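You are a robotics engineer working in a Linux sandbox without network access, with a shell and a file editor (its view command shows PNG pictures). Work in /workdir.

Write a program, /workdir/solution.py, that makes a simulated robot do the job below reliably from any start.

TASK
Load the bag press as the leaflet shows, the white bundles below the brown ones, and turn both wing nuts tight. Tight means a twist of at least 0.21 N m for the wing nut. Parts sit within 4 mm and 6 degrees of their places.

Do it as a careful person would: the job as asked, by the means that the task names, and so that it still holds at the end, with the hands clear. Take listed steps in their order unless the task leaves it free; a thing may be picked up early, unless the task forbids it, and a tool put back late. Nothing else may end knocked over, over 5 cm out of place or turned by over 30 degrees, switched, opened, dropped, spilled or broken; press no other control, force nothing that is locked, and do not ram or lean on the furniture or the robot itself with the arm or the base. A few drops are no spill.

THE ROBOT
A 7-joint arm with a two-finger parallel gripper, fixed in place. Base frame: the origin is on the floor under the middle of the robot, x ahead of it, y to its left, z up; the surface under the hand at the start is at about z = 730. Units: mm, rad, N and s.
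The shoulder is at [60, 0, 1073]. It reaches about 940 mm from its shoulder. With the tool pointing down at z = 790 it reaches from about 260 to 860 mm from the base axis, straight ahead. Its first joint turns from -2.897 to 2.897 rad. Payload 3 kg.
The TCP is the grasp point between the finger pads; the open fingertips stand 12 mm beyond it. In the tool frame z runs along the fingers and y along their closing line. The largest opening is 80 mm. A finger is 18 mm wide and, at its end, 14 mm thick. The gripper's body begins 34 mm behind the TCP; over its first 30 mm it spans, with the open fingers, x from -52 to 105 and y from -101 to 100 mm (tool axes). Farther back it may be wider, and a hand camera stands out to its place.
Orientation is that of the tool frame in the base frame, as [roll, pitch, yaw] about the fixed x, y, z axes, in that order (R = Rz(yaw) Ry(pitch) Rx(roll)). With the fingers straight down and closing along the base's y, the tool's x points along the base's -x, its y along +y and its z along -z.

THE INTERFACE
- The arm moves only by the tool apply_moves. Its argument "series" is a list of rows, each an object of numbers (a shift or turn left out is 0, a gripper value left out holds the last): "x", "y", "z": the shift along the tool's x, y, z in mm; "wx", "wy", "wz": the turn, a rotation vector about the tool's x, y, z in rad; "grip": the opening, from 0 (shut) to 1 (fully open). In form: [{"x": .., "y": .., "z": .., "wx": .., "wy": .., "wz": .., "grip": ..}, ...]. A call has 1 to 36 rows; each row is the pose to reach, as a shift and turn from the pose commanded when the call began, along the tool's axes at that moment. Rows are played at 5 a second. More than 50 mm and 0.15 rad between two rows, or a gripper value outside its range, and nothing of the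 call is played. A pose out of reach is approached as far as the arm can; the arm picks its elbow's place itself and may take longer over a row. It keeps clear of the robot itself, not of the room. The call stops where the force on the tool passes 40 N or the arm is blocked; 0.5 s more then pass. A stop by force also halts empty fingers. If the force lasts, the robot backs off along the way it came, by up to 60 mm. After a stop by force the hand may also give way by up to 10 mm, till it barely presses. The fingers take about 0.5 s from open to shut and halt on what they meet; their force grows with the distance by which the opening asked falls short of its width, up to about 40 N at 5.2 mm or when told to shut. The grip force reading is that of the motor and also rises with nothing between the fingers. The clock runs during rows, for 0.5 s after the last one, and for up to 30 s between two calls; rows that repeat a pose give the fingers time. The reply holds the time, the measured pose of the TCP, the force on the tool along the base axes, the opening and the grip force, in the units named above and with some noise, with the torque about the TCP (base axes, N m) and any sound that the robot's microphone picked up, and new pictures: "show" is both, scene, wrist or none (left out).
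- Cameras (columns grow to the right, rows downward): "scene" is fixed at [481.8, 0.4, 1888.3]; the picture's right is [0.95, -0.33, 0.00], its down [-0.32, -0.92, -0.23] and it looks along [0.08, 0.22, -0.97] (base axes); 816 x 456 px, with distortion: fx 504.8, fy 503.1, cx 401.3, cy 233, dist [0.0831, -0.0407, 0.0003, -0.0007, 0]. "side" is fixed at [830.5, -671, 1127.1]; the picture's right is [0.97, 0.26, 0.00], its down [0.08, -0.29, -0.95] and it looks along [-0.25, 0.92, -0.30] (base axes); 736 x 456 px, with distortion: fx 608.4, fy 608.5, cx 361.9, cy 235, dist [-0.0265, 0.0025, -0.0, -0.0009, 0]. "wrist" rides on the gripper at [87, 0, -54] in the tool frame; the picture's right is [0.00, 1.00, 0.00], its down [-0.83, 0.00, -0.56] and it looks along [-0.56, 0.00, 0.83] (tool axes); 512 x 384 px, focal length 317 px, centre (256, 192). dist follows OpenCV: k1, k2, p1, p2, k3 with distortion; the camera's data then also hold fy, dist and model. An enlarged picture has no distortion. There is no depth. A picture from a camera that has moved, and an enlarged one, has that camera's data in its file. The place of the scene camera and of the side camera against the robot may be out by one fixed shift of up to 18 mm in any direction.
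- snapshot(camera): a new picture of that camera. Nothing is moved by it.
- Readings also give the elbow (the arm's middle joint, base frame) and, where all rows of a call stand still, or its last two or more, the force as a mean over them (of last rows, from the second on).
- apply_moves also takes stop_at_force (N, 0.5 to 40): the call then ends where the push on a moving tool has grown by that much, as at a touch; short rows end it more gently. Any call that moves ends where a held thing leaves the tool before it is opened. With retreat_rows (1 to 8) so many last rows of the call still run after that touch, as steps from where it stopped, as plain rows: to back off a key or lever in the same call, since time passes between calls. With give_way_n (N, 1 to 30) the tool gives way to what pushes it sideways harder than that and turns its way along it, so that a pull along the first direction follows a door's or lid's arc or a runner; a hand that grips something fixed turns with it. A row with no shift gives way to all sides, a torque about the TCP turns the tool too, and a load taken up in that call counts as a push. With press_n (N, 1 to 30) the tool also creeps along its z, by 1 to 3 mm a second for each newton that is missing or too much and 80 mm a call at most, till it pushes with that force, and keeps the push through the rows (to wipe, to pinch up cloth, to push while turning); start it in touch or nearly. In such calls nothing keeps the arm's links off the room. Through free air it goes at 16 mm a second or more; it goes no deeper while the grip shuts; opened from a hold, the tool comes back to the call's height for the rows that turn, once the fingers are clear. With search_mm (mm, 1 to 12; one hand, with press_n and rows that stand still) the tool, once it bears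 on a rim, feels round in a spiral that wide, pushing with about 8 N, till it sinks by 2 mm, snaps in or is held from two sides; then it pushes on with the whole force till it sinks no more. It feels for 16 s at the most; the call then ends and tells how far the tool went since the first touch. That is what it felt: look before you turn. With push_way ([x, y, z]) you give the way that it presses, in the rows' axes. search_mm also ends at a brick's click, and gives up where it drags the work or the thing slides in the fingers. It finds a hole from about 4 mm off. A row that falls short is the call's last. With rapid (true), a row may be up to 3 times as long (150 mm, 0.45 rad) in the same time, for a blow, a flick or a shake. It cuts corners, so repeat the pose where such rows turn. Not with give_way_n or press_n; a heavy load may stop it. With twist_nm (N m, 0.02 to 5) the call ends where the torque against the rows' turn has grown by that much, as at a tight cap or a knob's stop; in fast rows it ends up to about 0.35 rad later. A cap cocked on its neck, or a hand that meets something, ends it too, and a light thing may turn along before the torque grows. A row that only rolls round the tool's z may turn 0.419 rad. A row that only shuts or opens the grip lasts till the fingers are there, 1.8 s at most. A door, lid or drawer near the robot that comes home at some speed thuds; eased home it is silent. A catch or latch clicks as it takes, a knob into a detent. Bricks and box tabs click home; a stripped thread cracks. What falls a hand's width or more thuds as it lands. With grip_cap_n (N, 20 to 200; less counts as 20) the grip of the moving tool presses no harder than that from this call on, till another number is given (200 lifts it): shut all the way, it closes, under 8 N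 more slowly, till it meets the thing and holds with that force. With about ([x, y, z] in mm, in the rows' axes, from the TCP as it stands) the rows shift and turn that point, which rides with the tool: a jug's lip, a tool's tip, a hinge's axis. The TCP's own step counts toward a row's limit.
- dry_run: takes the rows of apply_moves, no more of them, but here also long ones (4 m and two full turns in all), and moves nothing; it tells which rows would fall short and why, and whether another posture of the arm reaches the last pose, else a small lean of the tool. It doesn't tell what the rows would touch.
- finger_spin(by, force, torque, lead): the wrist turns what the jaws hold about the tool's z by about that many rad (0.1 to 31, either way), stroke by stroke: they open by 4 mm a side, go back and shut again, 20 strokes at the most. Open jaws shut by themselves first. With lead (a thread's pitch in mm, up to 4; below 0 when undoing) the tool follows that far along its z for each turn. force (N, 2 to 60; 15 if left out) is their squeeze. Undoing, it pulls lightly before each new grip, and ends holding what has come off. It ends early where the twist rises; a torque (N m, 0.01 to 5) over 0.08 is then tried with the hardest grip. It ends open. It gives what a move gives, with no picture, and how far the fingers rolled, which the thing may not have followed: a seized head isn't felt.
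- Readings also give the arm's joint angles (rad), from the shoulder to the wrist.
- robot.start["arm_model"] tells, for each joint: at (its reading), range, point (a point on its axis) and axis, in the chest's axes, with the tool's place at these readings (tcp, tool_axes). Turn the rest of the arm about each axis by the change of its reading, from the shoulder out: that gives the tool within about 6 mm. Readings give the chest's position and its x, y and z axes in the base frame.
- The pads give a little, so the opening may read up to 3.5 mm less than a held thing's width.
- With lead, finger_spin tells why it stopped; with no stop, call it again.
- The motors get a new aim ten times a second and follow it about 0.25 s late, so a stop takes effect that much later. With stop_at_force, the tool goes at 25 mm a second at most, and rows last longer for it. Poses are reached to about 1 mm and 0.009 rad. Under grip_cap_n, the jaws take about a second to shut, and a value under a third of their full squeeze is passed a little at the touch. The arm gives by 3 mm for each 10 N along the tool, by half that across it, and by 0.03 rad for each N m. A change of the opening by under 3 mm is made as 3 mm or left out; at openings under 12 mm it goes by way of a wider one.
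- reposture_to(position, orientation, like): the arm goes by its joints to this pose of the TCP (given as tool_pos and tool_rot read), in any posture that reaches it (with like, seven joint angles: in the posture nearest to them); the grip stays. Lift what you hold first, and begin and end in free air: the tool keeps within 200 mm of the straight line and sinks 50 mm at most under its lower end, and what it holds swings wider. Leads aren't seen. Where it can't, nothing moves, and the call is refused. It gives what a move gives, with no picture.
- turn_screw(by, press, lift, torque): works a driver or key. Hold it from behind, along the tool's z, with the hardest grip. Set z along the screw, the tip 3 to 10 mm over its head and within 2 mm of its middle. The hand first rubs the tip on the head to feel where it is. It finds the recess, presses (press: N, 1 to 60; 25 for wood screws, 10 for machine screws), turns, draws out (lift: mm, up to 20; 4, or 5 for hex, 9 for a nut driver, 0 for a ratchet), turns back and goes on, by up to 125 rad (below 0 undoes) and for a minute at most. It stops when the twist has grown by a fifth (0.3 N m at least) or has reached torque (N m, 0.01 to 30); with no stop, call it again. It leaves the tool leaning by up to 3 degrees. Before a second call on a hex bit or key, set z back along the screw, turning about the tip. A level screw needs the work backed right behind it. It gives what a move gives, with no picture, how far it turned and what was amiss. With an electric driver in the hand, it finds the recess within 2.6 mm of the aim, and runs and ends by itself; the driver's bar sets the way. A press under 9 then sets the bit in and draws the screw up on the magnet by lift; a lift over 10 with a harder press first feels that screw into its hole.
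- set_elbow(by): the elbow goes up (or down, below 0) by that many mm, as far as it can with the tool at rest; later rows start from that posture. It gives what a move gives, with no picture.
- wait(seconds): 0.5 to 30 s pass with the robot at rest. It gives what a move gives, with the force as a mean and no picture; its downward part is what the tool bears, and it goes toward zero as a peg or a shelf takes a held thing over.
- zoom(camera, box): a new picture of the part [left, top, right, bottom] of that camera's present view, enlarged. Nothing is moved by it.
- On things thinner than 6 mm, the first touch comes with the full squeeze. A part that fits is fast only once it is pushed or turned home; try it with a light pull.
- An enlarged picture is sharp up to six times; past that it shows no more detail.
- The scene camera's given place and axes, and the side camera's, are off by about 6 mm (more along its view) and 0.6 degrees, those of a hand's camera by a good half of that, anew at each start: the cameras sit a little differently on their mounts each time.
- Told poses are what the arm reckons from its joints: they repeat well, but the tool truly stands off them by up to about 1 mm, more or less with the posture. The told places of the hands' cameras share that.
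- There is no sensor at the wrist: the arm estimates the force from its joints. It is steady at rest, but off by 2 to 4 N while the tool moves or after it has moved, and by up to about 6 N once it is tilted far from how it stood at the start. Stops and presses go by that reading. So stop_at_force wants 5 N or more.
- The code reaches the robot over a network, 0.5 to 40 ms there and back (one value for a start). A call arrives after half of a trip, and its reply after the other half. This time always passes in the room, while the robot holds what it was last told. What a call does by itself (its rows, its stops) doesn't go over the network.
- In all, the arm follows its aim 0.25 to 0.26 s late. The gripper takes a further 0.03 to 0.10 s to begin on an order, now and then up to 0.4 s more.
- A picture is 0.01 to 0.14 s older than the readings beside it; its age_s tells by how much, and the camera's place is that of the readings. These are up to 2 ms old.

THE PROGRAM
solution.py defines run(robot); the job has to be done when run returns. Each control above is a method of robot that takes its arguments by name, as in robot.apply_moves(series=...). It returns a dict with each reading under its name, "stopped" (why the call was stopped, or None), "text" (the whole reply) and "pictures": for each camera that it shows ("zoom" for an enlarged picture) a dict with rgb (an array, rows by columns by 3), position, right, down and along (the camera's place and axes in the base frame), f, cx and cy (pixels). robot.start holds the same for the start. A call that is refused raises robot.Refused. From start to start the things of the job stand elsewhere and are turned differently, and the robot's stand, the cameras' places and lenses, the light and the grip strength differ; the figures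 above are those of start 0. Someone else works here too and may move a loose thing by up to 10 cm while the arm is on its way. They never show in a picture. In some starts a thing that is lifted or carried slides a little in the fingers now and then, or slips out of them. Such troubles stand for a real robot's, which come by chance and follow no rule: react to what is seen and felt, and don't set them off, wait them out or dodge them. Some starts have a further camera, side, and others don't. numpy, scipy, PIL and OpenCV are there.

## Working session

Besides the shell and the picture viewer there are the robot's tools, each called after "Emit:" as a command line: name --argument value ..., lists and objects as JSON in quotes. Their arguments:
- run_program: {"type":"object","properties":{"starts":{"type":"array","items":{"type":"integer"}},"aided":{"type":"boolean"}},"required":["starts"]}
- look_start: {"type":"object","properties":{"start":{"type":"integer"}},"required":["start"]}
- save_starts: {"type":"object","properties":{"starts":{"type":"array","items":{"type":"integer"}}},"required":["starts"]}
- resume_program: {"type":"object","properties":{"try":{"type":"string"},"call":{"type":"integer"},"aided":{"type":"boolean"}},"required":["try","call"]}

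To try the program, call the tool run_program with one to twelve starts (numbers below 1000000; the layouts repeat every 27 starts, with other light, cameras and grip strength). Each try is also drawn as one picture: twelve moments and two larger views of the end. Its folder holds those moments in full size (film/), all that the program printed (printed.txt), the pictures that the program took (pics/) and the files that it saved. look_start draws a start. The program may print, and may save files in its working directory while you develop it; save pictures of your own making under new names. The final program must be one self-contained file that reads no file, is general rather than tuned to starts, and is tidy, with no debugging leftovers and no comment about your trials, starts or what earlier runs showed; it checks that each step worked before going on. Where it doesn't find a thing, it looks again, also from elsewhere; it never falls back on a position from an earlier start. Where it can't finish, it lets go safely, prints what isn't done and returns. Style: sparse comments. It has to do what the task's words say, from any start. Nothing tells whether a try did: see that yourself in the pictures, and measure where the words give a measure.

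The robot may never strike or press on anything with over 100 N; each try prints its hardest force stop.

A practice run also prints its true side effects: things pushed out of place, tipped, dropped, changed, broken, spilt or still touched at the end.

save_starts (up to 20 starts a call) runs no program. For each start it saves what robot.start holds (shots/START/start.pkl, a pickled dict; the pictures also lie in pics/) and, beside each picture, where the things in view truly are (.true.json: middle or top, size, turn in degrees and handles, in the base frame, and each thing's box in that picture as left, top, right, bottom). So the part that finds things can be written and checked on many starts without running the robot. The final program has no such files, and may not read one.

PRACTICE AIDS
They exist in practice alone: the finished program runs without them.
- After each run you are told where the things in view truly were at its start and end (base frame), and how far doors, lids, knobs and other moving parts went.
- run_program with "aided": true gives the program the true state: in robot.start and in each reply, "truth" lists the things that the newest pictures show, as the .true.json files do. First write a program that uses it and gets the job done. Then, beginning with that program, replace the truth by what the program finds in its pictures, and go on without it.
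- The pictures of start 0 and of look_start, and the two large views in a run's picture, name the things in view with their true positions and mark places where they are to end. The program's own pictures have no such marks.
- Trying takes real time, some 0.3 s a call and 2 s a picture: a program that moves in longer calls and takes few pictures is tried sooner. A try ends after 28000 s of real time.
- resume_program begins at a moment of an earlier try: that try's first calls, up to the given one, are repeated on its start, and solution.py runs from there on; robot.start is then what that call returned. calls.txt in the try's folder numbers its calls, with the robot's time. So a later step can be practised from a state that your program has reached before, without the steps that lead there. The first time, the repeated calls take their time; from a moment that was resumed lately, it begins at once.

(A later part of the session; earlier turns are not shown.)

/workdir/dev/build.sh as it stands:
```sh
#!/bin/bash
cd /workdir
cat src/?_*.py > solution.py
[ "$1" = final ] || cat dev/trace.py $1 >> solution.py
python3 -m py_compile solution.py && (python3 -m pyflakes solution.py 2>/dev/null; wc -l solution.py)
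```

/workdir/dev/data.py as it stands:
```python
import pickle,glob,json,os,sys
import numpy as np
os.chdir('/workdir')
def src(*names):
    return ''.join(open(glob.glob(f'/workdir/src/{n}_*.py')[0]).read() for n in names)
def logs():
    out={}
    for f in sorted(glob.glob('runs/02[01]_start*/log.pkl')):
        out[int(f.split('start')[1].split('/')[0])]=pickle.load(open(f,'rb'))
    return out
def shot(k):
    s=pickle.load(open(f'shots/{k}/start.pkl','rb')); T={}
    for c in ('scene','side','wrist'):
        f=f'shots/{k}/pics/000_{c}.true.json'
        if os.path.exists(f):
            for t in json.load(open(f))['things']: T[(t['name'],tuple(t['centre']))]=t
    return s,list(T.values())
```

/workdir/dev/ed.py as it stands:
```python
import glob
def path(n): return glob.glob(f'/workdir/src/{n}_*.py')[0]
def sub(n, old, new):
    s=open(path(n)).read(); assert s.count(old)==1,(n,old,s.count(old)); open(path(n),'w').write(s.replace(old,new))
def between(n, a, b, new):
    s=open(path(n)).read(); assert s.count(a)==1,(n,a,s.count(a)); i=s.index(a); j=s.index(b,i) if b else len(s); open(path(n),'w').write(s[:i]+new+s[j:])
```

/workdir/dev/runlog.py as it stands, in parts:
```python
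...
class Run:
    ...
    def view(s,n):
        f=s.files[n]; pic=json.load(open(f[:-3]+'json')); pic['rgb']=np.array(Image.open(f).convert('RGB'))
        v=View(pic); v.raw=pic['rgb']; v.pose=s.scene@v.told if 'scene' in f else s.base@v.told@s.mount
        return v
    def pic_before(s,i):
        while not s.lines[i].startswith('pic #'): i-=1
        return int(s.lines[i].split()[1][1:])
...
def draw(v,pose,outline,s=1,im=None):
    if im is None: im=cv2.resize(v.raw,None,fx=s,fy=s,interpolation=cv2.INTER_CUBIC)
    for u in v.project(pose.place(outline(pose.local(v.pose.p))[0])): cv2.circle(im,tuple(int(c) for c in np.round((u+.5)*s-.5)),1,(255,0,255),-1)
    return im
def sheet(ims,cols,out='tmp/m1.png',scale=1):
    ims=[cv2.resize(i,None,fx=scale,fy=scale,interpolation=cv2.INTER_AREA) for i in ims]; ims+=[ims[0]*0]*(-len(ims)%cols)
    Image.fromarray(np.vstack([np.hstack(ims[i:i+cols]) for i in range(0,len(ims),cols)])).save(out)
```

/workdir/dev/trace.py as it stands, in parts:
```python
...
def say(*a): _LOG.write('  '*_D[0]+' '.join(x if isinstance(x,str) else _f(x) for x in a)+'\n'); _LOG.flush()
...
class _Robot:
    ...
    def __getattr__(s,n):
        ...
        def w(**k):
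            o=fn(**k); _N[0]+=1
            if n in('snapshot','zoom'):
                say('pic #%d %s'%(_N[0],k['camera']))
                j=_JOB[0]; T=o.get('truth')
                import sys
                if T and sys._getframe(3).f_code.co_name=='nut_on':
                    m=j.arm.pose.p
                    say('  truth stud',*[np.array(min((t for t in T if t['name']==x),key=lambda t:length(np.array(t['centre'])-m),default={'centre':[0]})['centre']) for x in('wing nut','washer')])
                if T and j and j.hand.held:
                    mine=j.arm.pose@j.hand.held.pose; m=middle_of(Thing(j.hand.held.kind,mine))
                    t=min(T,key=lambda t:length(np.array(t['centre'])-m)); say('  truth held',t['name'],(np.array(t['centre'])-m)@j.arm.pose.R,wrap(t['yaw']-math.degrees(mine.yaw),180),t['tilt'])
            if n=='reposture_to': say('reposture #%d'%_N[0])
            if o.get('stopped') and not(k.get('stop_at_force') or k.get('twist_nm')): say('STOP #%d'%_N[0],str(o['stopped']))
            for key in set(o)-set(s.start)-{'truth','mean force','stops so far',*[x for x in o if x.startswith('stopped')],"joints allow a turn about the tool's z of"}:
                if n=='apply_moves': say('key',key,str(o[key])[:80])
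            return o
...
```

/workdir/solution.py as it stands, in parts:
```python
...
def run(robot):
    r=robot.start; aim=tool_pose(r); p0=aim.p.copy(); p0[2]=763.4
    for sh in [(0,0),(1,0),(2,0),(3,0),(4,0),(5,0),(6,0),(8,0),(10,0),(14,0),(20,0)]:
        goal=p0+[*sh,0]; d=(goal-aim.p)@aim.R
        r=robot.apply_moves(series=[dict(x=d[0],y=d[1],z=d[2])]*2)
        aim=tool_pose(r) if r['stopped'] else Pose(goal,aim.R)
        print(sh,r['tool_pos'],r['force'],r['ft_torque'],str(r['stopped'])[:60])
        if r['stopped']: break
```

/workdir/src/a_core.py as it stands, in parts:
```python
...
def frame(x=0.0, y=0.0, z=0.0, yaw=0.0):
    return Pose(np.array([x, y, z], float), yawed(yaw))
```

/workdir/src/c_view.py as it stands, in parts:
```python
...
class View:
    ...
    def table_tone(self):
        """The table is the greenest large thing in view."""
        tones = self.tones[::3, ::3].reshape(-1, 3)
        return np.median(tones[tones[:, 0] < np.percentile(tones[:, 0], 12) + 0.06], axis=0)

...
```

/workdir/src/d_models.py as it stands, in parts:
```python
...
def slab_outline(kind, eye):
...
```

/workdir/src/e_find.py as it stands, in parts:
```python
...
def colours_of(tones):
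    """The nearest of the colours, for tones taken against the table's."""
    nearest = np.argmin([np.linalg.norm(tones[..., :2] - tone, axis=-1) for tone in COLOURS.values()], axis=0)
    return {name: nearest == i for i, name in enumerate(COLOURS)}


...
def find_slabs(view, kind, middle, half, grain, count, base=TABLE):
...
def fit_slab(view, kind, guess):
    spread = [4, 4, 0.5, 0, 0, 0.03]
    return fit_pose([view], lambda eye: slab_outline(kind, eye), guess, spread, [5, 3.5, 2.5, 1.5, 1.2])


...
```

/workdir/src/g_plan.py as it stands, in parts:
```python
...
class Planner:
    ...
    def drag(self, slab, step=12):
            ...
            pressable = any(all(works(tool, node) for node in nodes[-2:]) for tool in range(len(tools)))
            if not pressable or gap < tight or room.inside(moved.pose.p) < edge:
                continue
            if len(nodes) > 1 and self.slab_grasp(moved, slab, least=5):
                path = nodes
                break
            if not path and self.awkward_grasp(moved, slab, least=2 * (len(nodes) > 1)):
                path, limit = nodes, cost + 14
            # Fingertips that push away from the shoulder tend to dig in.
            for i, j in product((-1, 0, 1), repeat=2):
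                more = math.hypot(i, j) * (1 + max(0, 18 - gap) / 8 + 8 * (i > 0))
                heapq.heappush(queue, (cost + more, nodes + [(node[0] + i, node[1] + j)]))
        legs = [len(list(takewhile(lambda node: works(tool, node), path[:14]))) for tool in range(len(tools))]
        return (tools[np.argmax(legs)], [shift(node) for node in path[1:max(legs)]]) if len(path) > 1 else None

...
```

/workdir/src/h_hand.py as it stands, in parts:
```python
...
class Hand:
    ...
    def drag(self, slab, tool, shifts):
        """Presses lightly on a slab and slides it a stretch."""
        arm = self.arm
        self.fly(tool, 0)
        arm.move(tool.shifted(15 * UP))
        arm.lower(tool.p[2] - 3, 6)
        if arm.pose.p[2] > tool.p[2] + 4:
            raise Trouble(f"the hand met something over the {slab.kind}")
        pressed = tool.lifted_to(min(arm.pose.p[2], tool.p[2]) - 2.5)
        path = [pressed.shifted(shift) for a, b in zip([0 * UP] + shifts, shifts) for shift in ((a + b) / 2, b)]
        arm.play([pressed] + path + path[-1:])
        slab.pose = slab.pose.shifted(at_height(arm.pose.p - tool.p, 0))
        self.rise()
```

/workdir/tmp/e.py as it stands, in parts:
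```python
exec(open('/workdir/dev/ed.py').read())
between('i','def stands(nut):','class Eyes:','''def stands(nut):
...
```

```bash
cd /workdir; sed -i 's/for sh in \[.*\]:/for sh in [(0,0),(0,0),(0,0),(-1,0),(-3,0),(0,0),(1,0),(3,0),(6,0),(12,0)]:/; /if r\[.stopped.\]: break/d' solution.py; sed -i "s/print(sh,r\['tool_pos'\]/print(sh,r['joint angles'],r['tool_pos']/" solution.py; tail -8 solution.py
```

```text
    return Pose(np.array(reading["tool_pos"], float), Rotation.from_euler("xyz", reading["tool_rot"]).as_matrix())
def run(robot):
    r=robot.start; aim=tool_pose(r); p0=aim.p.copy(); p0[2]=763.4
    for sh in [(0,0),(0,0),(0,0),(-1,0),(-3,0),(0,0),(1,0),(3,0),(6,0),(12,0)]:
        goal=p0+[*sh,0]; d=(goal-aim.p)@aim.R
        r=robot.apply_moves(series=[dict(x=d[0],y=d[1],z=d[2])]*2)
        aim=tool_pose(r) if r['stopped'] else Pose(goal,aim.R)
        print(sh,r['joint angles'],r['tool_pos'],r['force'],r['ft_torque'],str(r['stopped'])[:60])
```

Emit:
resume_program --try "025_start6" --call 274

```text
start 6: the program ran to its end; ended at 430 s after 10 calls; force stops 2, the hardest at 40 N; side effects: bp beam is still touched; picture: runs/028_start6/film.png
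truly, at the start (base frame, mm): press bed middle [511.0, 425.0, 801.0], turned -40.0 degrees; white bag bundle middle [246.0, 573.0, 738.0], turned 47.0 degrees; press board middle [627.0, 262.0, 735.0], turned 47.0 degrees; white bag bundle middle [411.0, 340.0, 738.0], turned -60.0 degrees; press board middle [711.0, 230.0, 735.0], turned 45.0 degrees; brown bag bundle middle [308.0, 505.0, 738.0], turned 47.0 degrees; press board middle [846.0, 136.0, 735.0], turned -97.0 degrees; brown bag bundle middle [127.0, 650.0, 738.0], turned -16.0 degrees; press beam middle [454.0, 750.0, 741.0], turned -42.0 degrees; washer middle [358.0, 716.0, 748.0], turned -36.0 degrees; washer middle [402.0, 683.0, 748.0], turned -36.0 degrees; wing nut middle [186.0, 727.0, 739.0], turned -139.0 degrees; wing nut middle [416.0, 597.0, 739.0], turned -32.0 degrees
truly, at the end (base frame, mm): press bed middle [511.0, 425.0, 801.0], turned -40.0 degrees; white bag bundle middle [511.0, 425.0, 777.0], turned -40.0 degrees; press board middle [511.0, 425.0, 764.0], turned -40.0 degrees; white bag bundle middle [513.0, 425.0, 752.0], turned -39.0 degrees; press board middle [511.0, 425.0, 790.0], turned 140.0 degrees; brown bag bundle middle [510.0, 425.0, 803.0], turned -40.0 degrees; press board middle [511.0, 424.0, 816.0], turned -40.0 degrees; brown bag bundle middle [511.0, 424.0, 829.0], turned -39.0 degrees; press beam middle [529.0, 677.0, 741.0], turned -41.0 degrees; washer middle [358.0, 716.0, 748.0], turned -36.0 degrees; wing nut middle [186.0, 727.0, 739.0], turned -139.0 degrees; wing nut middle [416.0, 597.0, 739.0], turned -32.0 degrees; leaflet middle [713.0, 735.0, 863.0], turned -46.0 degrees; washer rest middle [342.0, 727.0, 738.0], turned -36.0 degrees
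(0, 0) [0.953, 1.288, 0.045, 0.85, -0.206, 0.766, -2.634] [534.3, 681.0, 766.0] [-1.0, -0.1, 4.8] [0.07, -0.21, -0.13] None
(0, 0) [0.953, 1.288, 0.045, 0.85, -0.206, 0.766, -2.634] [534.3, 681.0, 766.0] [-1.1, -0.1, 5.0] [0.05, -0.22, -0.12] None
(0, 0) [0.953, 1.288, 0.045, 0.85, -0.206, 0.766, -2.634] [534.3, 681.0, 766.0] [-1.1, -0.2, 4.9] [0.07, -0.23, -0.12] None
(-1, 0) [0.953, 1.286, 0.045, 0.852, -0.206, 0.77, -2.634] [533.9, 680.8, 766.0] [-0.6, 0.8, 1.2] [-0.17, -0.18, -0.03] stopped in row 2: the force on the tool passed its limit at 
(-3, 0) [0.955, 1.278, 0.045, 0.869, -0.208, 0.756, -2.628] [532.0, 680.7, 765.8] [0.8, -0.3, 5.1] [0.0, 0.02, 0.07] None
(0, 0) [0.955, 1.286, 0.045, 0.852, -0.208, 0.77, -2.63] [532.8, 681.2, 765.8] [1.1, 0.5, 0.9] [-0.04, 0.08, 0.12] stopped in row 2: the force on the tool passed its limit at 
(1, 0) [0.953, 1.293, 0.047, 0.841, -0.206, 0.771, -2.635] [534.8, 681.0, 766.0] [0.1, 0.7, 4.5] [-0.17, -0.06, 0.05] None
(3, 0) [0.951, 1.297, 0.049, 0.833, -0.206, 0.775, -2.637] [536.2, 681.1, 765.8] [-1.1, 0.1, 4.1] [-0.11, -0.03, 0.01] None
(6, 0) [0.948, 1.312, 0.051, 0.803, -0.204, 0.789, -2.644] [538.9, 681.0, 765.9] [-0.7, 1.9, 4.0] [0.02, -0.13, -0.02] None
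(12, 0) [0.942, 1.346, 0.052, 0.742, -0.201, 0.817, -2.658] [545.5, 680.8, 766.2] [-1.3, -0.7, 6.2] [0.01, -0.11, 0.1] None
```

```bash
cd /workdir; cat > /tmp/e1.py <<'E'
exec(open('/workdir/dev/ed.py').read())
sub('g','''            # Fingertips that push away from the shoulder tend to dig in.
''','')
sub('g',' + 8 * (i > 0))',')')
sub('h','tool.p[2]) - 2.5)','tool.p[2]) - 3.3)')
E
python3 /tmp/e1.py; cat >> dev/trace.py <<'E'
_dr=Planner.drag
def _dr2(s,slab):
    r=_dr(s,slab)
    if r is None:
        say('room',*s.room.things)
        _pickle.dump(([(t.kind,t.pose.p,t.pose.R,t.score) for t in s.room.things],s.room.area,s.room.bed.p,s.room.bed.R,len(s.room.parts)),open('room%d.pkl'%_N[0],'wb'))
    return r
Planner.drag=_dr2
E
sed -i "s/if n=='apply_moves': say('key',key,str(o\[key\])\[:80\])/if n=='apply_moves': say('key',key,str(o[key])[:80])/; s/'truth','mean force','stops so far'/'truth','mean force','stops so far','stops so far 1'/" dev/trace.py; python3 - <<'E'
s=open('/workdir/dev/trace.py').read()
s=s.replace("if x.startswith('stopped')]","if x.startswith(('stopped','stops so'))]")
open('/workdir/dev/trace.py','w').write(s)
E
time python3 dev/t_plan.py 2>&1 | sort -n; dev/build.sh
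```

```text
0 3s bro:23/15 bea:24/0 raise42 loose32
1 25s bea:156/15 bea:24/15 bea:98/-25 w755/-8 w755/-8 raise-20 loose-15
2 12s boa:37/0 bea:23/0 raise30 raise35
3 5s bro:43/0 loose32 loose32
4 1s loose0 loose-15
5 1s w758/0 loose0 loose0
6 5s bea:163/25 bea:37/15 raise35 loose-15
7 9s boa:43/0 bea:24/0 raise-26 raise42
8 1s raise35 raise30
9 1s boa:23/15 loose0 loose-15
10 8s bea:23/0 raise42 loose-15
11 6s whi:53/15 bea:12/0 raise42 loose38
12 5s whi:33/25 awk11/24 bea:12/0 raise35 raise42
13 28s bea:160/0 raise-20 raise42
14 3s bea:36/15 w758/0 raise42 loose15
15 17s bro:50/25 w758/0 raise-20 loose0
16 41s whi:26/0 bro:24/0 bea:156/0 bea:12/0 raise35 loose0
17 2s bro:37/15 w758/0 loose0 loose15
18 4s bea:23/0 raise35 loose38
19 8s boa:43/0 bro:23/0 raise42 loose0
20 7s boa:43/0 raise42 loose0
21 10s boa:49/0 raise-26 loose0
22 4s bea:36/0 raise35 loose32
23 1s raise42 loose-15
24 17s boa:37/0 bea:43/0 w758/0 loose-15 loose-15
25 5s boa:33/0 boa:83/25 loose-15 loose0
26 25s bea:110/15 w758/0 raise-20 loose38
1958 solution.py
real	2m15.995s
user	4m15.724s
sys	0m0.599s
```

Emit:
run_program --starts '[12,1,3,6]' --aided true

```text
start 12: the program ran to its end; ended at 1761 s after 872 calls; force stops 0; side effects: none; picture: runs/029_start12/film.png
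truly, at the start (base frame, mm): press bed middle [535.0, 412.0, 801.0], turned -44.0 degrees; white bag bundle middle [550.0, 701.0, 738.0], turned -9.0 degrees; press board middle [637.0, 233.0, 735.0], turned 43.0 degrees; white bag bundle middle [400.0, 345.0, 738.0], turned 122.0 degrees; press board middle [704.0, 170.0, 735.0], turned 42.0 degrees; brown bag bundle middle [339.0, 483.0, 738.0], turned 42.0 degrees; press board middle [822.0, 30.0, 735.0], turned 5.0 degrees; brown bag bundle middle [171.0, 641.0, 738.0], turned 43.0 degrees; press beam middle [652.0, 478.0, 741.0], turned -43.0 degrees; washer middle [429.0, 639.0, 748.0], turned -45.0 degrees; washer middle [467.0, 600.0, 748.0], turned -45.0 degrees; wing nut middle [309.0, 606.0, 739.0], turned 85.0 degrees; wing nut middle [227.0, 496.0, 739.0], turned 143.0 degrees
truly, at the end (base frame, mm): press bed middle [535.0, 412.0, 801.0], turned -44.0 degrees; white bag bundle middle [486.0, 217.0, 738.0], turned 150.0 degrees; press board middle [535.0, 413.0, 765.0], turned -44.0 degrees; white bag bundle middle [535.0, 412.0, 752.0], turned 136.0 degrees; press board middle [704.0, 170.0, 735.0], turned 42.0 degrees; brown bag bundle middle [339.0, 483.0, 738.0], turned 42.0 degrees; press board middle [822.0, 30.0, 735.0], turned 5.0 degrees; brown bag bundle middle [171.0, 641.0, 738.0], turned 43.0 degrees; press beam middle [652.0, 478.0, 741.0], turned -43.0 degrees; washer middle [429.0, 639.0, 748.0], turned -45.0 degrees; washer middle [467.0, 600.0, 748.0], turned -45.0 degrees; wing nut middle [309.0, 606.0, 739.0], turned 85.0 degrees; wing nut middle [227.0, 496.0, 739.0], turned 143.0 degrees
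Stopped at layer 3 (white bundle): no white bundle is to be found. Not done: layer 3 (white bundle), layer 4 (board), layer 5 (brown bundle), layer 6 (board), layer 7 (brown bundle), layer 8 (beam), washer 1, washer 2, wing nut 1, wing nut 2, tightening the wing nuts.
calls 871 troubles: lay_slab no white bundle is to be found | lay_slab no white bundle is to be found | lay_slab no white bundle is to be found | lay_slab no white bundle is to be found | lay_slab no white bundle is to be found | lay_slab no white bundle is to be found | lay_slab no white bundle is to be found | lay_slab no white bundle is to be found

start 1: the program ran to its end; ended at 1551 s after 1057 calls; force stops 0; side effects: none; picture: runs/029_start1/film.png
truly, at the start (base frame, mm): press bed middle [725.0, -12.0, 801.0], turned -90.0 degrees; white bag bundle middle [663.0, 278.0, 738.0], turned -3.0 degrees; press board middle [682.0, -206.0, 735.0], turned -4.0 degrees; white bag bundle middle [562.0, -59.0, 738.0], turned -77.0 degrees; press board middle [733.0, -314.0, 735.0], turned 2.0 degrees; brown bag bundle middle [657.0, 188.0, 738.0], turned 2.0 degrees; press board middle [670.0, -470.0, 735.0], turned -19.0 degrees; brown bag bundle middle [624.0, 374.0, 738.0], turned 9.0 degrees; press beam middle [888.0, -7.0, 741.0], turned -64.0 degrees; washer middle [820.0, 255.0, 748.0], turned -81.0 degrees; washer middle [829.0, 201.0, 748.0], turned -81.0 degrees; wing nut middle [576.0, 505.0, 739.0], turned -51.0 degrees; wing nut middle [670.0, 507.0, 739.0], turned -16.0 degrees
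truly, at the end (base frame, mm): press bed middle [724.0, -15.0, 801.0], turned -90.0 degrees; white bag bundle middle [726.0, -16.0, 776.0], turned -90.0 degrees; press board middle [725.0, -16.0, 764.0], turned -90.0 degrees; white bag bundle middle [727.0, -16.0, 751.0], turned -90.0 degrees; press board middle [725.0, -15.0, 789.0], turned 90.0 degrees; brown bag bundle middle [725.0, -14.0, 802.0], turned -90.0 degrees; press board middle [725.0, -16.0, 814.0], turned -90.0 degrees; brown bag bundle middle [726.0, -15.0, 827.0], turned -90.0 degrees; press beam middle [725.0, -15.0, 846.0], turned -90.0 degrees; washer middle [724.0, 94.0, 859.0], turned -97.0 degrees; washer middle [725.0, -124.0, 859.0], turned -112.0 degrees; wing nut middle [724.0, -123.0, 874.0], turned 102.0 degrees; wing nut middle [724.0, 93.0, 874.0], turned -12.0 degrees
calls 1056 troubles: pick there is no room to get at the white bundle | tighten the nuts don't get tight

start 3: the program ran to its end; ended at 1171 s after 827 calls; force stops 0; side effects: none; picture: runs/029_start3/film.png
truly, at the start (base frame, mm): press bed middle [405.0, 423.0, 801.0], turned -41.0 degrees; white bag bundle middle [168.0, 577.0, 738.0], turned 48.0 degrees; press board middle [632.0, 364.0, 735.0], turned 46.0 degrees; white bag bundle middle [289.0, 379.0, 738.0], turned 131.0 degrees; press board middle [637.0, 245.0, 735.0], turned 50.0 degrees; brown bag bundle middle [252.0, 550.0, 738.0], turned 45.0 degrees; press board middle [747.0, 60.0, 735.0], turned -7.0 degrees; brown bag bundle middle [76.0, 757.0, 738.0], turned 119.0 degrees; press beam middle [531.0, 551.0, 741.0], turned 148.0 degrees; washer middle [320.0, 686.0, 748.0], turned -48.0 degrees; washer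 middle [356.0, 645.0, 748.0], turned -48.0 degrees; wing nut middle [455.0, 769.0, 739.0], turned 169.0 degrees; wing nut middle [383.0, 800.0, 739.0], turned -84.0 degrees
truly, at the end (base frame, mm): press bed middle [405.0, 421.0, 801.0], turned -42.0 degrees; white bag bundle middle [404.0, 422.0, 776.0], turned -42.0 degrees; press board middle [406.0, 422.0, 789.0], turned 138.0 degrees; white bag bundle middle [407.0, 420.0, 752.0], turned 139.0 degrees; press board middle [406.0, 421.0, 764.0], turned 138.0 degrees; brown bag bundle middle [405.0, 421.0, 802.0], turned -43.0 degrees; press board middle [405.0, 422.0, 815.0], turned -42.0 degrees; brown bag bundle middle [406.0, 422.0, 828.0], turned 138.0 degrees; press beam middle [406.0, 421.0, 846.0], turned 138.0 degrees; washer middle [325.0, 494.0, 859.0], turned -78.0 degrees; washer middle [486.0, 349.0, 859.0], turned -79.0 degrees; wing nut middle [486.0, 349.0, 874.0], turned -24.0 degrees; wing nut middle [325.0, 493.0, 874.0], turned 93.0 degrees
calls 826 troubles: hold_over row 6: the held thing left the tool | take the grip missed the nut | take row 5: the held thing left the tool

start 6: the program ran to its end; ended at 2370 s after 1776 calls; force stops 1, the hardest at 40 N; side effects: none; picture: runs/029_start6/film.png
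truly, at the start (base frame, mm): press bed middle [511.0, 425.0, 801.0], turned -40.0 degrees; white bag bundle middle [246.0, 573.0, 738.0], turned 47.0 degrees; press board middle [627.0, 262.0, 735.0], turned 47.0 degrees; white bag bundle middle [411.0, 340.0, 738.0], turned -60.0 degrees; press board middle [711.0, 230.0, 735.0], turned 45.0 degrees; brown bag bundle middle [308.0, 505.0, 738.0], turned 47.0 degrees; press board middle [846.0, 136.0, 735.0], turned -97.0 degrees; brown bag bundle middle [127.0, 650.0, 738.0], turned -16.0 degrees; press beam middle [454.0, 750.0, 741.0], turned -42.0 degrees; washer middle [358.0, 716.0, 748.0], turned -36.0 degrees; washer middle [402.0, 683.0, 748.0], turned -36.0 degrees; wing nut middle [186.0, 727.0, 739.0], turned -139.0 degrees; wing nut middle [416.0, 597.0, 739.0], turned -32.0 degrees
truly, at the end (base frame, mm): press bed middle [511.0, 428.0, 801.0], turned -40.0 degrees; white bag bundle middle [511.0, 428.0, 776.0], turned -39.0 degrees; press board middle [512.0, 429.0, 764.0], turned -40.0 degrees; white bag bundle middle [513.0, 427.0, 752.0], turned -40.0 degrees; press board middle [512.0, 428.0, 789.0], turned 140.0 degrees; brown bag bundle middle [511.0, 429.0, 802.0], turned -40.0 degrees; press board middle [512.0, 428.0, 815.0], turned -40.0 degrees; brown bag bundle middle [513.0, 428.0, 827.0], turned -40.0 degrees; press beam middle [511.0, 428.0, 846.0], turned -40.0 degrees; washer middle [594.0, 358.0, 859.0], turned -67.0 degrees; washer middle [428.0, 497.0, 859.0], turned -60.0 degrees; wing nut middle [594.0, 359.0, 874.0], turned 30.0 degrees; wing nut middle [428.0, 497.0, 874.0], turned 18.0 degrees
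calls 1775 troubles: check the nut isn't where it was | check the nut isn't where it was | check the nut isn't where it was | check the nut isn't where it was | tighten the nuts don't get tight | tighten the nuts don't get tight
```

```bash
cd /workdir; dev/lg 029_start12 'drag|set_down|measure_slab|slabs_in|!!|read_scene|grip ' 230 | sed -n '8,34p'
```

```text
= grip 0 -> 48.10 <409.7 327.8 743.6 h122.6/-0.1> F [1.7, -0.3, -0.8] T 0.12 op 48.10 
= grip 68 -> 68.00 <549.3 398.1 756.3 h136.0/-0.1> F [-0.3, 0.5, 2.5] T 0.04 op 68.00 
> measure_slab board<636.1 233.6 730.0 43.3>0.89 #60
= slabs_in . [636.1, 233.6, 730.0] -> [board<703.8 169.5 730.0 41.8>0.96 board<636.2 232.6 730.0 43.4>0.95]
< measure_slab board<636.2 232.6 730.0 43.4>0.95
= grip 0 -> 55.60 <621.1 219.0 744.0 h43.5/-0.0> F [0.2, 0.6, 0.9] T 0.06 op 55.60 
= grip 69.60 -> 69.50 <520.5 427.0 772.7 h-44.1/0.1> F [1.4, -0.1, 0.0] T 0.15 op 69.50 
> measure_slab white bundle<549.6 700.5 730.0 171.1>0.93 #88
= slabs_in . [549.6, 700.5, 730.0] -> [white bundle<549.1 700.6 730.0 170.5>0.70]
< measure_slab white bundle<549.1 700.6 730.0 170.5>0.70
= drag white bundle<549.1 700.6 730.0 170.5>0.70 -> [<551.6 702.4 760.7 h35.5/25.0> [[3.0, -16.7, 0.0] [5.9, -33.4, 0.0]]]
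> drag white bundle<549.1 700.6 730.0 170.5>0.70 <551.6 702.4 760.7 h35.5/25.0> [[3.0, -16.7, 0.0] [5.9, -33.4, 0.0]] #91
> measure_slab white bundle<554.8 667.1 730.0 170.5>0.70 #98
= slabs_in . [554.8, 667.1, 730.0] -> [white bundle<555.6 669.6 730.0 170.3>0.70]
< measure_slab white bundle<555.6 669.6 730.0 170.3>0.70
= drag white bundle<555.6 669.6 730.0 170.3>0.70
= grip 0 -> 48.10 <516.1 675.8 746.5 h-9.4/24.2> F [1.4, 1.3, -0.5] T 0.11 op 48.10 
> set_down <520.5 195.0 746.2 h150.0/24.0> #114
= grip 68 -> 68.00 <520.8 196.1 746.5 h149.9/23.9> F [-1.0, -0.2, -1.5] T 0.02 op 68.00 
< set_down white bundle<486.5 216.3 729.8 -30.6/-0.3/0.5>1.00
> measure_slab white bundle<486.5 216.3 729.8 -30.6/-0.3/0.5>1.00 #121
= slabs_in . [486.5, 216.3, 729.8] -> []
= slabs_in . [486.5, 216.3, 729.8] -> []
= read_scene . leaflet<778.5 488.1 730.0 -52.7>0.99 brown bundle<172.0 640.1 730.0 42.7>0.92 board<703.3 170.7 730.0 41.7>0.90 brown bundle<339.0 482.4 730.0 39.7>0.90 board<819.9 31.9 730.0 5.3>0.85 beam<651.9 478.1 730.0 137.2>0
> measure_slab white bundle<488.6 222.0 730.0 144.1>0.76 #130
= slabs_in . [488.6, 222.0, 730.0] -> []
= slabs_in . [488.6, 222.0, 730.0] -> []
```

```bash
cd /workdir; dev/lg 029_start1/ | head -0 2>/dev/null; grep -v -e 'pic #' -e reposture runs/029_start1/log.txt | sed 's/^ *//; s/ -> None//; s#/0.0/0.0>#>#g' | awk '/> tighten/{f=1} f' | grep -E 'roll|truth stud|= nut_on' | cut -c1-150 | sed -n '1,60p'
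```

```text
truth stud [725.0, -120.0, 877.0] [725.0, -120.0, 862.0]
= nut_on -1 -> nut<724.5 -121.1 865.0 64.7>0.56
= roll 3.14 0.75 0.15 -> True <724.7 -120.3 878.2 h154.4/-0.0> F [-1.3, 1.6, 1.0] T -0.05 op 17.40 
truth stud [726.0, 96.0, 877.0] [726.0, 96.0, 861.0]
= nut_on 1 -> nut<726.3 94.6 865.0 85.1>0.57
= roll 3.14 0.75 0.15 -> True <725.6 95.4 878.1 h175.0/-0.1> F [-2.8, 1.8, -1.6] T -0.08 op 17.40 
truth stud [725.0, -120.0, 876.0] [725.0, -120.0, 861.0]
= nut_on -1 -> nut<724.5 -121.5 865.0 64.3>0.56
= roll 3.14 0.75 0.15 -> True <724.5 -120.6 878.0 h154.2/0.0> F [-1.1, 2.9, 0.1] T -0.06 op 17.40 
truth stud [726.0, 95.0, 876.0] [726.0, 96.0, 861.0]
= nut_on 1 -> nut<726.3 94.0 865.0 84.9>0.54
= roll 3.14 0.75 0.15 -> True <726.0 94.9 877.8 h174.9/0.1> F [-1.3, 2.9, -0.7] T 0.24 op 17.40 
truth stud [725.0, -121.0, 875.0] [725.0, -121.0, 860.0]
= nut_on -1 -> nut<724.2 -122.4 865.0 64.1>0.56
= roll 3.14 0.75 0.15 -> True <724.1 -121.2 877.8 h154.1/0.0> F [-1.4, 2.3, 0.7] T -0.18 op 17.40 
truth stud [726.0, 95.0, 875.0] [726.0, 96.0, 860.0]
= nut_on 1 -> nut<726.5 93.3 865.0 85.5>0.54
= roll 3.14 0.75 0.15 -> True <726.2 94.6 877.3 h175.7/-0.1> F [-1.0, 1.7, 1.0] T -0.04 op 17.40 
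truth stud [725.0, -121.0, 874.0] [725.0, -122.0, 859.0]
= nut_on -1 -> nut<724.1 -122.9 865.0 64.4>0.56
= roll 3.14 0.75 0.15 -> False <724.6 -122.3 878.8 h-84.8/-0.1> F [0.1, -0.9, -0.6] T -0.15 op 17.40 9: the torque grew by the amou
truth stud [726.0, 94.0, 874.0] [727.0, 95.0, 859.0]
= nut_on 1 -> nut<726.7 93.0 865.0 86.2>0.55
= roll 3.14 0.75 0.15 -> False <725.8 92.7 878.3 h-106.8/0.0> F [-2.2, 0.4, 0.8] T 0.08 op 17.40 14: the torque grew by the amo
truth stud [724.0, -122.0, 874.0] [725.0, -122.0, 859.0]
= nut_on -1 -> nut<724.1 -123.5 865.0 5.4>0.55
= roll 3.14 0.75 0.15 -> False <723.8 -123.8 878.9 h-108.4/-0.3> F [-0.2, -0.2, -0.7] T -0.04 op 17.40 4: the torque grew by the amou
truth stud [726.0, 94.0, 874.0] [726.0, 95.0, 859.0]
= nut_on 1 -> nut<726.5 92.8 865.0 166.4>0.56
= roll 3.10 0.74 0.15 -> False <725.8 91.7 878.5 h-108.3/-0.1> F [-1.0, -1.5, -1.1] T 0.03 op 17.40 2: the torque grew by the amou
truth stud [724.0, -122.0, 874.0] [724.0, -122.0, 859.0]
= nut_on -1 -> nut<723.9 -123.4 865.0 161.7>0.60
= roll 3.14 0.75 0.15 -> False <723.3 -122.4 877.8 h-172.5/0.4> F [-0.2, 0.3, -1.6] T -0.12 op 17.40 8: the torque grew by the amou
truth stud [726.0, 94.0, 874.0] [726.0, 95.0, 859.0]
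= nut_on 1 -> nut<726.4 92.8 865.0 166.7>0.55
= roll 3.10 0.74 0.15 -> False <726.3 93.2 877.8 h-108.3/-0.0> F [-1.0, -2.7, 0.7] T -0.11 op 17.40 3: the torque grew by the amou
truth stud [724.0, -122.0, 874.0] [725.0, -123.0, 859.0]
= nut_on -1 -> nut<724.0 -123.6 865.0 101.1>0.53
= roll 2.26 0.54 0.15 -> False <724.5 -122.5 878.6 h154.3/-0.1> F [1.5, -0.5, -0.2] T 0.49 op 17.60 7: the torque grew by the amou
truth stud [726.0, 94.0, 874.0] [726.0, 95.0, 859.0]
= nut_on 1 -> nut<726.3 92.6 865.0 166.5>0.55
= roll 3.11 0.74 0.15 -> False <725.7 92.3 878.4 h-107.9/0.0> F [-0.7, -2.7, -1.3] T 0.19 op 17.40 2: the torque grew by the amou
truth stud [724.0, -122.0, 874.0] [725.0, -123.0, 859.0]
= nut_on -1 -> nut<724.2 -123.6 865.0 101.2>0.54
= roll 2.26 0.54 0.15 -> False <724.1 -122.4 879.0 h-172.0/0.2> F [0.0, -0.5, -0.1] T 0.00 op 17.40 2: the torque grew by the amou
truth stud [726.0, 94.0, 874.0] [726.0, 95.0, 859.0]
= nut_on 1 -> nut<726.5 92.5 865.0 166.4>0.57
= roll 3.10 0.74 0.15 -> False <725.9 92.8 878.8 h-108.3/0.2> F [-1.1, -0.7, -0.2] T -0.12 op 17.60 3: the torque grew by the amou
truth stud [724.0, -122.0, 874.0] [725.0, -123.0, 859.0]
= nut_on -1 -> nut<724.1 -123.6 865.0 101.3>0.54
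= roll 2.26 0.54 0.15 -> False <723.3 -122.2 878.5 h-171.7/-0.2> F [0.0, 0.3, -0.4] T 0.05 op 17.40 2: the torque grew by the amou
truth stud [726.0, 94.0, 874.0] [726.0, 95.0, 859.0]
= nut_on 1 -> nut<725.9 92.6 865.0 166.5>0.57
= roll 3.10 0.74 0.15 -> False <725.9 93.0 878.0 h-108.0/0.0> F [0.4, -0.3, 0.8] T 0.05 op 17.40 2: the torque grew by the amou
truth stud [724.0, -122.0, 874.0] [725.0, -123.0, 859.0]
= nut_on -1 -> nut<723.9 -123.7 865.0 101.2>0.54
= roll 2.26 0.54 0.15 -> False <723.5 -122.5 878.6 h179.4/0.2> F [0.1, -0.7, 0.2] T -0.12 op 17.90 3: the torque grew by the amou
truth stud [726.0, 94.0, 874.0] [725.0, 95.0, 859.0]
= nut_on 1 -> nut<725.6 92.4 865.0 166.6>0.55
= roll 3.11 0.74 0.15 -> False <725.7 93.6 878.9 h-139.9/-0.2> F [-0.1, -0.5, 1.0] T 0.48 op 17.80 6: the torque grew by the amouls: cannot access '/workdir/runs/029_start1/*/log.txt': No such file or directory
```

```bash
cd /workdir; grep -h -E '= grip (62|0) ' runs/029_start{1,3,6}/log.txt | sed -E 's/.*grip ([0-9]+) .* T ([-0-9.]+) .*/\1 \2/' | python3 -c "
import sys,numpy as np
a=np.array([l.split() for l in sys.stdin],float)
for g in (0,62): print(g,np.percentile(a[a[:,0]==g,1],[0,5,25,50,75,95,100]))"; grep -v -e reposture runs/029_start1/log.txt | awk '/> tighten/{f=1} f' | grep -E '> screw|pic #|= nut_on' | sed -n '19,33p' | cut -c1-100; grep -n -A14 '^7[01][0-9] ' runs/029_start1/calls.txt | head -0; head -3 runs/029_start1/calls.txt
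```

```text
0 [-0.32  -0.133 -0.03   0.03   0.1    0.213  0.4  ]
62 [-0.28   -0.17   -0.0575  0.01    0.07    0.1775  0.34  ]
  > screw -1 1 0.15 #663
    pic #666 wrist
    = nut_on -1 -> nut<724.1 -122.9 865.0 64.4/0.0/0.0>0.56
  > screw 1 1 0.15 #678
    pic #680 wrist
    = nut_on 1 -> nut<726.7 93.0 865.0 86.2/0.0/0.0>0.55
  > screw -1 1 0.15 #689
    pic #692 wrist
    = nut_on -1 -> nut<724.1 -123.5 865.0 5.4/0.0/0.0>0.55
  > screw 1 1 0.15 #703
    pic #706 wrist
    = nut_on 1 -> nut<726.5 92.8 865.0 166.4/0.0/0.0>0.56
  > screw -1 1 0.15 #717
    pic #719 wrist
    = nut_on -1 -> nut<723.9 -123.4 865.0 161.7/0.0/0.0>0.60
1 3.0 s apply_moves
2 4.0 s reposture_to
3 4.0 s snapshot
```

```bash
cd /workdir; cat src/a_core.py > solution.py; cat >> solution.py <<'E'
def run(robot):
    r=robot.start; print(r['opening'],r['grip_force'],r['ft_torque'],r['joint angles'][6]); q0=r['joint angles'][6]
    print([robot.wait(seconds=.5)['ft_torque'][2] for _ in range(6)])
    out=[]
    for i in range(44):
        s=.06 if i<30 else .03
        r=robot.apply_moves(series=[dict(wz=s,z=s*1.5/6.28)]*3)
        out.append('%.2f:%.2f%s'%(r['joint angles'][6]-q0,r['ft_torque'][2],'S' if r['stopped'] else '')+(r.get('heard') or ''))
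        if r['ft_torque'][2]>.95: break
    print(' '.join(out))
    print([robot.wait(seconds=.5)['ft_torque'][2] for _ in range(4)])
    r=robot.apply_moves(series=[dict(grip=.8)]*3); print(r['ft_torque'])
E
```

```text
(no output)
```

Emit:
resume_program --try "029_start1" --call 700

```text
start 1: the program ran to its end; ended at 1140 s after 54 calls; force stops 0; side effects: none; picture: runs/030_start1/film.png
truly, at the start (base frame, mm): press bed middle [725.0, -12.0, 801.0], turned -90.0 degrees; white bag bundle middle [663.0, 278.0, 738.0], turned -3.0 degrees; press board middle [682.0, -206.0, 735.0], turned -4.0 degrees; white bag bundle middle [562.0, -59.0, 738.0], turned -77.0 degrees; press board middle [733.0, -314.0, 735.0], turned 2.0 degrees; brown bag bundle middle [657.0, 188.0, 738.0], turned 2.0 degrees; press board middle [670.0, -470.0, 735.0], turned -19.0 degrees; brown bag bundle middle [624.0, 374.0, 738.0], turned 9.0 degrees; press beam middle [888.0, -7.0, 741.0], turned -64.0 degrees; washer middle [820.0, 255.0, 748.0], turned -81.0 degrees; washer middle [829.0, 201.0, 748.0], turned -81.0 degrees; wing nut middle [576.0, 505.0, 739.0], turned -51.0 degrees; wing nut middle [670.0, 507.0, 739.0], turned -16.0 degrees
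truly, at the end (base frame, mm): press bed middle [725.0, -14.0, 801.0], turned -91.0 degrees; white bag bundle middle [726.0, -15.0, 776.0], turned -91.0 degrees; press board middle [726.0, -15.0, 764.0], turned -91.0 degrees; white bag bundle middle [727.0, -15.0, 751.0], turned -91.0 degrees; press board middle [725.0, -14.0, 789.0], turned 89.0 degrees; brown bag bundle middle [725.0, -14.0, 802.0], turned -90.0 degrees; press board middle [726.0, -15.0, 814.0], turned -91.0 degrees; brown bag bundle middle [726.0, -14.0, 827.0], turned -90.0 degrees; press beam middle [726.0, -14.0, 846.0], turned -91.0 degrees; washer middle [726.0, 95.0, 859.0], turned -98.0 degrees; washer middle [724.0, -123.0, 859.0], turned -114.0 degrees; wing nut middle [724.0, -122.0, 874.0], turned 101.0 degrees; wing nut middle [726.0, 94.0, 874.0], turned -13.0 degrees; leaflet middle [1101.0, 34.0, 863.0], turned -88.0 degrees; washer rest middle [817.0, 275.0, 738.0], turned -81.0 degrees
17.4 42.4 [0.22, -0.19, -0.18] -1.826
[-0.18, -0.21, -0.2, -0.17, -0.16, -0.16]
0.05:0.39 0.10:0.17 0.16:0.11 0.21:0.19 0.27:0.00 0.33:0.17 0.38:0.08 0.43:0.18 0.49:-0.01 0.55:0.07 0.60:0.05 0.66:0.13 0.71:0.27 0.77:0.11 0.82:0.01 0.87:0.05 0.93:0.23 0.99:0.08 1.04:0.20 1.10:0.09 1.15:0.03 1.21:-0.11 1.26:-0.03 1.32:0.16 1.37:0.14 1.42:0.18 1.48:0.15 1.54:0.51 1.59:0.04 1.65:0.37 1.68:0.04 1.70:-0.01 1.73:-0.18 1.77:-0.02 1.79:-0.08 1.82:-0.04 1.85:-0.17 1.87:-0.02 1.90:0.05 1.93:0.15 1.93:0.23 1.94:0.82 1.96:1.37
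[1.3, 1.29, 1.25, 1.34]
[0.37, -0.01, 0.0]
```

```bash
cd /workdir; cat > dev/t_p7.py <<'E'
exec(open('/workdir/dev/runlog.py').read())
r=Run('029_start12')
I=[i for i,l in enumerate(r.lines) if l.startswith('= slabs_in . [486.5')]
ims=[]
for i in I[:2]:
    w=r.view(r.pic_before(i)); ims.append(draw(w,frame(486,217,730,radians(150)),lambda e:slab_outline('white bundle',e)))
    S=find_slabs(w,'white bundle',np.array([486,216,730.]),330,2,5); print([(t.pose.p,round(t.score,2),round(fit_slab(w,t.kind,t.pose)[1],2)) for t in S], fit_slab(w,'white bundle',frame(486,217,730,radians(150)))[1])
t=w.tones-w.table_tone(); c=colours_of(t); m=np.zeros_like(w.raw); m[c['grey']]=(255,255,255); m[c['table']]=(0,120,100); m[c['wood']]=(200,150,50); m[c['red']]=(200,0,0)
sheet(ims+[m],3,scale=.8)
E
python3 dev/t_p7.py; grep -v -e 'pic #' -e reposture runs/029_start6/log.txt | sed 's/^ *//; s/ -> None//; s#/0.0/0.0>#>#g' | grep -B7 "isn't where" | grep -E 'fit|identify|measure_metal|pick' | cut -c1-150 | head -24;  grep -v -e 'pic #' -e reposture runs/029_start1/log.txt | sed 's/^ *//; s/ -> None//; s#/0.0/0.0>#>#g' | grep -B7 -A12 "no room" | cut -c1-330
```

```text
[(array([488., 222., 730.]), 0.72, 0.27), (array([782., 272., 730.]), 0.68, 0.15), (array([626., -36., 730.]), 0.53, 0.12), (array([700., -98., 730.]), 0.52, 0.07), (array([630., -86., 730.]), 0.49, 0.1)] 0.7548526110063333
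[(array([492., 224., 730.]), 0.68, 0.31), (array([388., 494., 730.]), 0.61, 0.2), (array([198., 144., 730.]), 0.48, 0.12), (array([180., 186., 730.]), 0.48, 0.08)] 0.8128684397046887
= identify . nut<193.7 534.4 734.6 168.4/27.0/1.3>1.00 -> nut<194.7 533.8 732.7 165.6/-1.2/-2.2>0.69
< measure_metal nut<195.5 535.1 730.0 164.7>0.59
> pick nut<195.5 535.1 730.0 164.7>0.59 G<195.5 535.1 749.0 h-15.3/0.0>62 #410
fit <-0.3 -0.5 -0.3 0.0/-0.1/0.0> 0.03
= identify . metal<-72.3 697.5 730.0 0.0>0.84 -> nut<-69.6 667.0 739.9 -29.3/65.8/-72.8>0.54
< measure_metal nut<-69.2 666.7 740.3 -30.9/63.4/-74.2>0.30
> pick nut<-69.2 666.7 740.3 -30.9/63.4/-74.2>0.30 G<-58.8 660.6 743.6 h-28.5/0.0>46 #509
fit <-0.8 0.1 -0.3 0.3/-0.4/-0.2> 0.05
= identify . nut<-69.2 666.7 740.3 -30.9/63.4/-74.2>0.30 -> nut<-78.5 656.1 746.3 135.4/72.6/-179.5>0.51
< measure_metal nut<-81.0 655.1 742.2 135.7/72.6/-179.2>0.43
> pick nut<-81.0 655.1 742.2 135.7/72.6/-179.2>0.43 G<-68.2 642.3 745.0 h-45.1/-10.0>62 #529
fit <-0.6 0.1 -0.9 0.1/-0.1/-0.1> 0.06
= identify . metal<-103.6 731.2 730.0 0.0>0.85 -> nut<-88.0 719.7 745.6 139.7/76.2/-175.4>0.51
< measure_metal nut<-88.4 720.3 741.6 144.9/76.1/-170.6>0.31
> pick nut<-88.4 720.3 741.6 144.9/76.1/-170.6>0.31 G<-75.3 707.3 745.0 h-44.8/-10.0>62 #557
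fit <0.2 0.4 0.3 0.1/-0.1/-0.3> 0.07
. fit_stud 0.86
= stud_tip 1 1.57 -> [725.7, 96.2, 872.0]
= find_studs <725.4 -11.7 730.0 89.9>
= top_slab white bundle -> white bundle<728.0 -12.4 743.9 89.8>0.79
< slab_laid False
> lay_slab white bundle #64
> pick white bundle<728.0 -12.4 743.9 89.8>0.79 None #64
!! pick there is no room to get at the white bundle
> recover #64
= grip 80 -> 80.00 <725.9 18.6 931.4 h89.9/-0.1> F [-0.8, -0.9, -1.0] T -0.02 op 80.00 
> slab_laid white bundle #65
. fit_stud 0.91
= stud_tip -1 1.57 -> [724.9, -119.8, 872.0]
. fit_stud 0.82
= stud_tip 1 1.57 -> [725.9, 96.2, 872.0]
= find_studs <725.4 -11.8 730.0 89.7>
= top_slab white bundle -> white bundle<727.6 -12.5 743.8 89.7>0.78
< slab_laid True
> lay_slab board #71
> measure_slab board<682.1 -205.3 730.0 175.6>0.64 #71
```

View /workdir/tmp/m1.png

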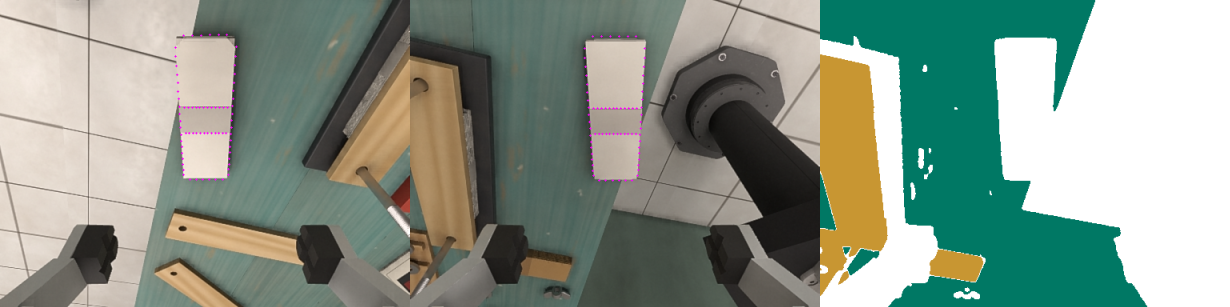

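```bash
cd /workdir; cat > dev/t_p7.py <<'E'
exec(open('/workdir/dev/runlog.py').read())
r=Run('029_start6')
i0=[i for i,l in enumerate(r.lines) if "isn't where" in l][0]
ims=[r.view(r.pic_before(i0)).raw]
for i in range(i0,len(r.lines)):
    l=r.lines[i]
    if l.startswith(('= look_around','= identify','= read_scene')):
        print(l.replace(' 730.0 0.0/0.0/0.0','')[:420])
        if len(ims)<12: ims.append(r.view(r.pic_before(i)).raw)
    if l.startswith('> pick') and i>i0 and len(ims)>=12: break
sheet([cv2.resize(i,(320,240)) for i in ims],4)
E
python3 dev/t_p7.py | head -16
```

```text
= look_around [195.2, 535.0, 730.0] -> None metal<77.8 959.9>0.61 metal<559.1 744.9>0.19 metal<64.7 935.5>0.27 metal<517.2 789.2>0.21 metal<-104.8 835.0>1.00 metal<-104.8 698.8>1.00 metal<-103.6 802.5>0.99 metal<-72.3 833.8>0.99 metal<-103.6 731.2>0.85 metal<-72.3 697.5>0.84 metal<-103.6 666.2>0.79 metal<-71.1 801.2>0.66 metal<-104.8 770.0>0.57 metal<411.4 597.5>0.49 metal<242.7 473.8>0.29 metal<-71.1 665.0>0.29 meta
= identify . nut<195.5 535.1 730.0 164.7/0.0/0.0>0.59 -> None
= identify . metal<242.7 473.8>0.29 -> nut<241.8 473.9 731.9 -4.5/0.9/-0.3>0.65
= identify . metal<-104.8 698.8>1.00 -> nut<-86.4 697.9 744.7 158.8/73.7/-157.1>0.53
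= identify . metal<-72.3 697.5>0.84 -> nut<-69.6 667.0 739.9 -29.3/65.8/-72.8>0.54
= look_around [-58.7, 660.7, 730.0] -> None metal<77.8 959.9>0.61 metal<559.1 744.9>0.19 metal<64.7 935.5>0.27 metal<517.2 789.2>0.21 metal<-104.8 835.0>1.00 metal<-103.6 802.5>0.99 metal<-72.3 833.8>0.99 metal<-103.6 731.2>0.85 metal<-103.6 666.2>0.79 metal<-71.1 801.2>0.66 metal<-104.8 770.0>0.57 metal<411.4 597.5>0.49 metal<-71.1 730.0>0.27
= identify . nut<-69.2 666.7 740.3 -30.9/63.4/-74.2>0.30 -> nut<-78.5 656.1 746.3 135.4/72.6/-179.5>0.51
= look_around [-68.8, 642.4, 730.0] -> None metal<77.8 959.9>0.61 metal<559.1 744.9>0.19 metal<64.7 935.5>0.27 metal<517.2 789.2>0.21 metal<-104.8 835.0>1.00 metal<-103.6 802.5>0.99 metal<-72.3 833.8>0.99 metal<-103.6 731.2>0.85 metal<-103.6 666.2>0.79 metal<-71.1 801.2>0.66 metal<-104.8 770.0>0.57 metal<411.4 597.5>0.49 metal<-71.1 730.0>0.27
= identify . nut<-81.0 655.1 742.2 135.7/72.6/-179.2>0.43 -> None
= identify . metal<-103.6 666.2>0.79 -> None
= identify . metal<-103.6 731.2>0.85 -> nut<-88.0 719.7 745.6 139.7/76.2/-175.4>0.51
```

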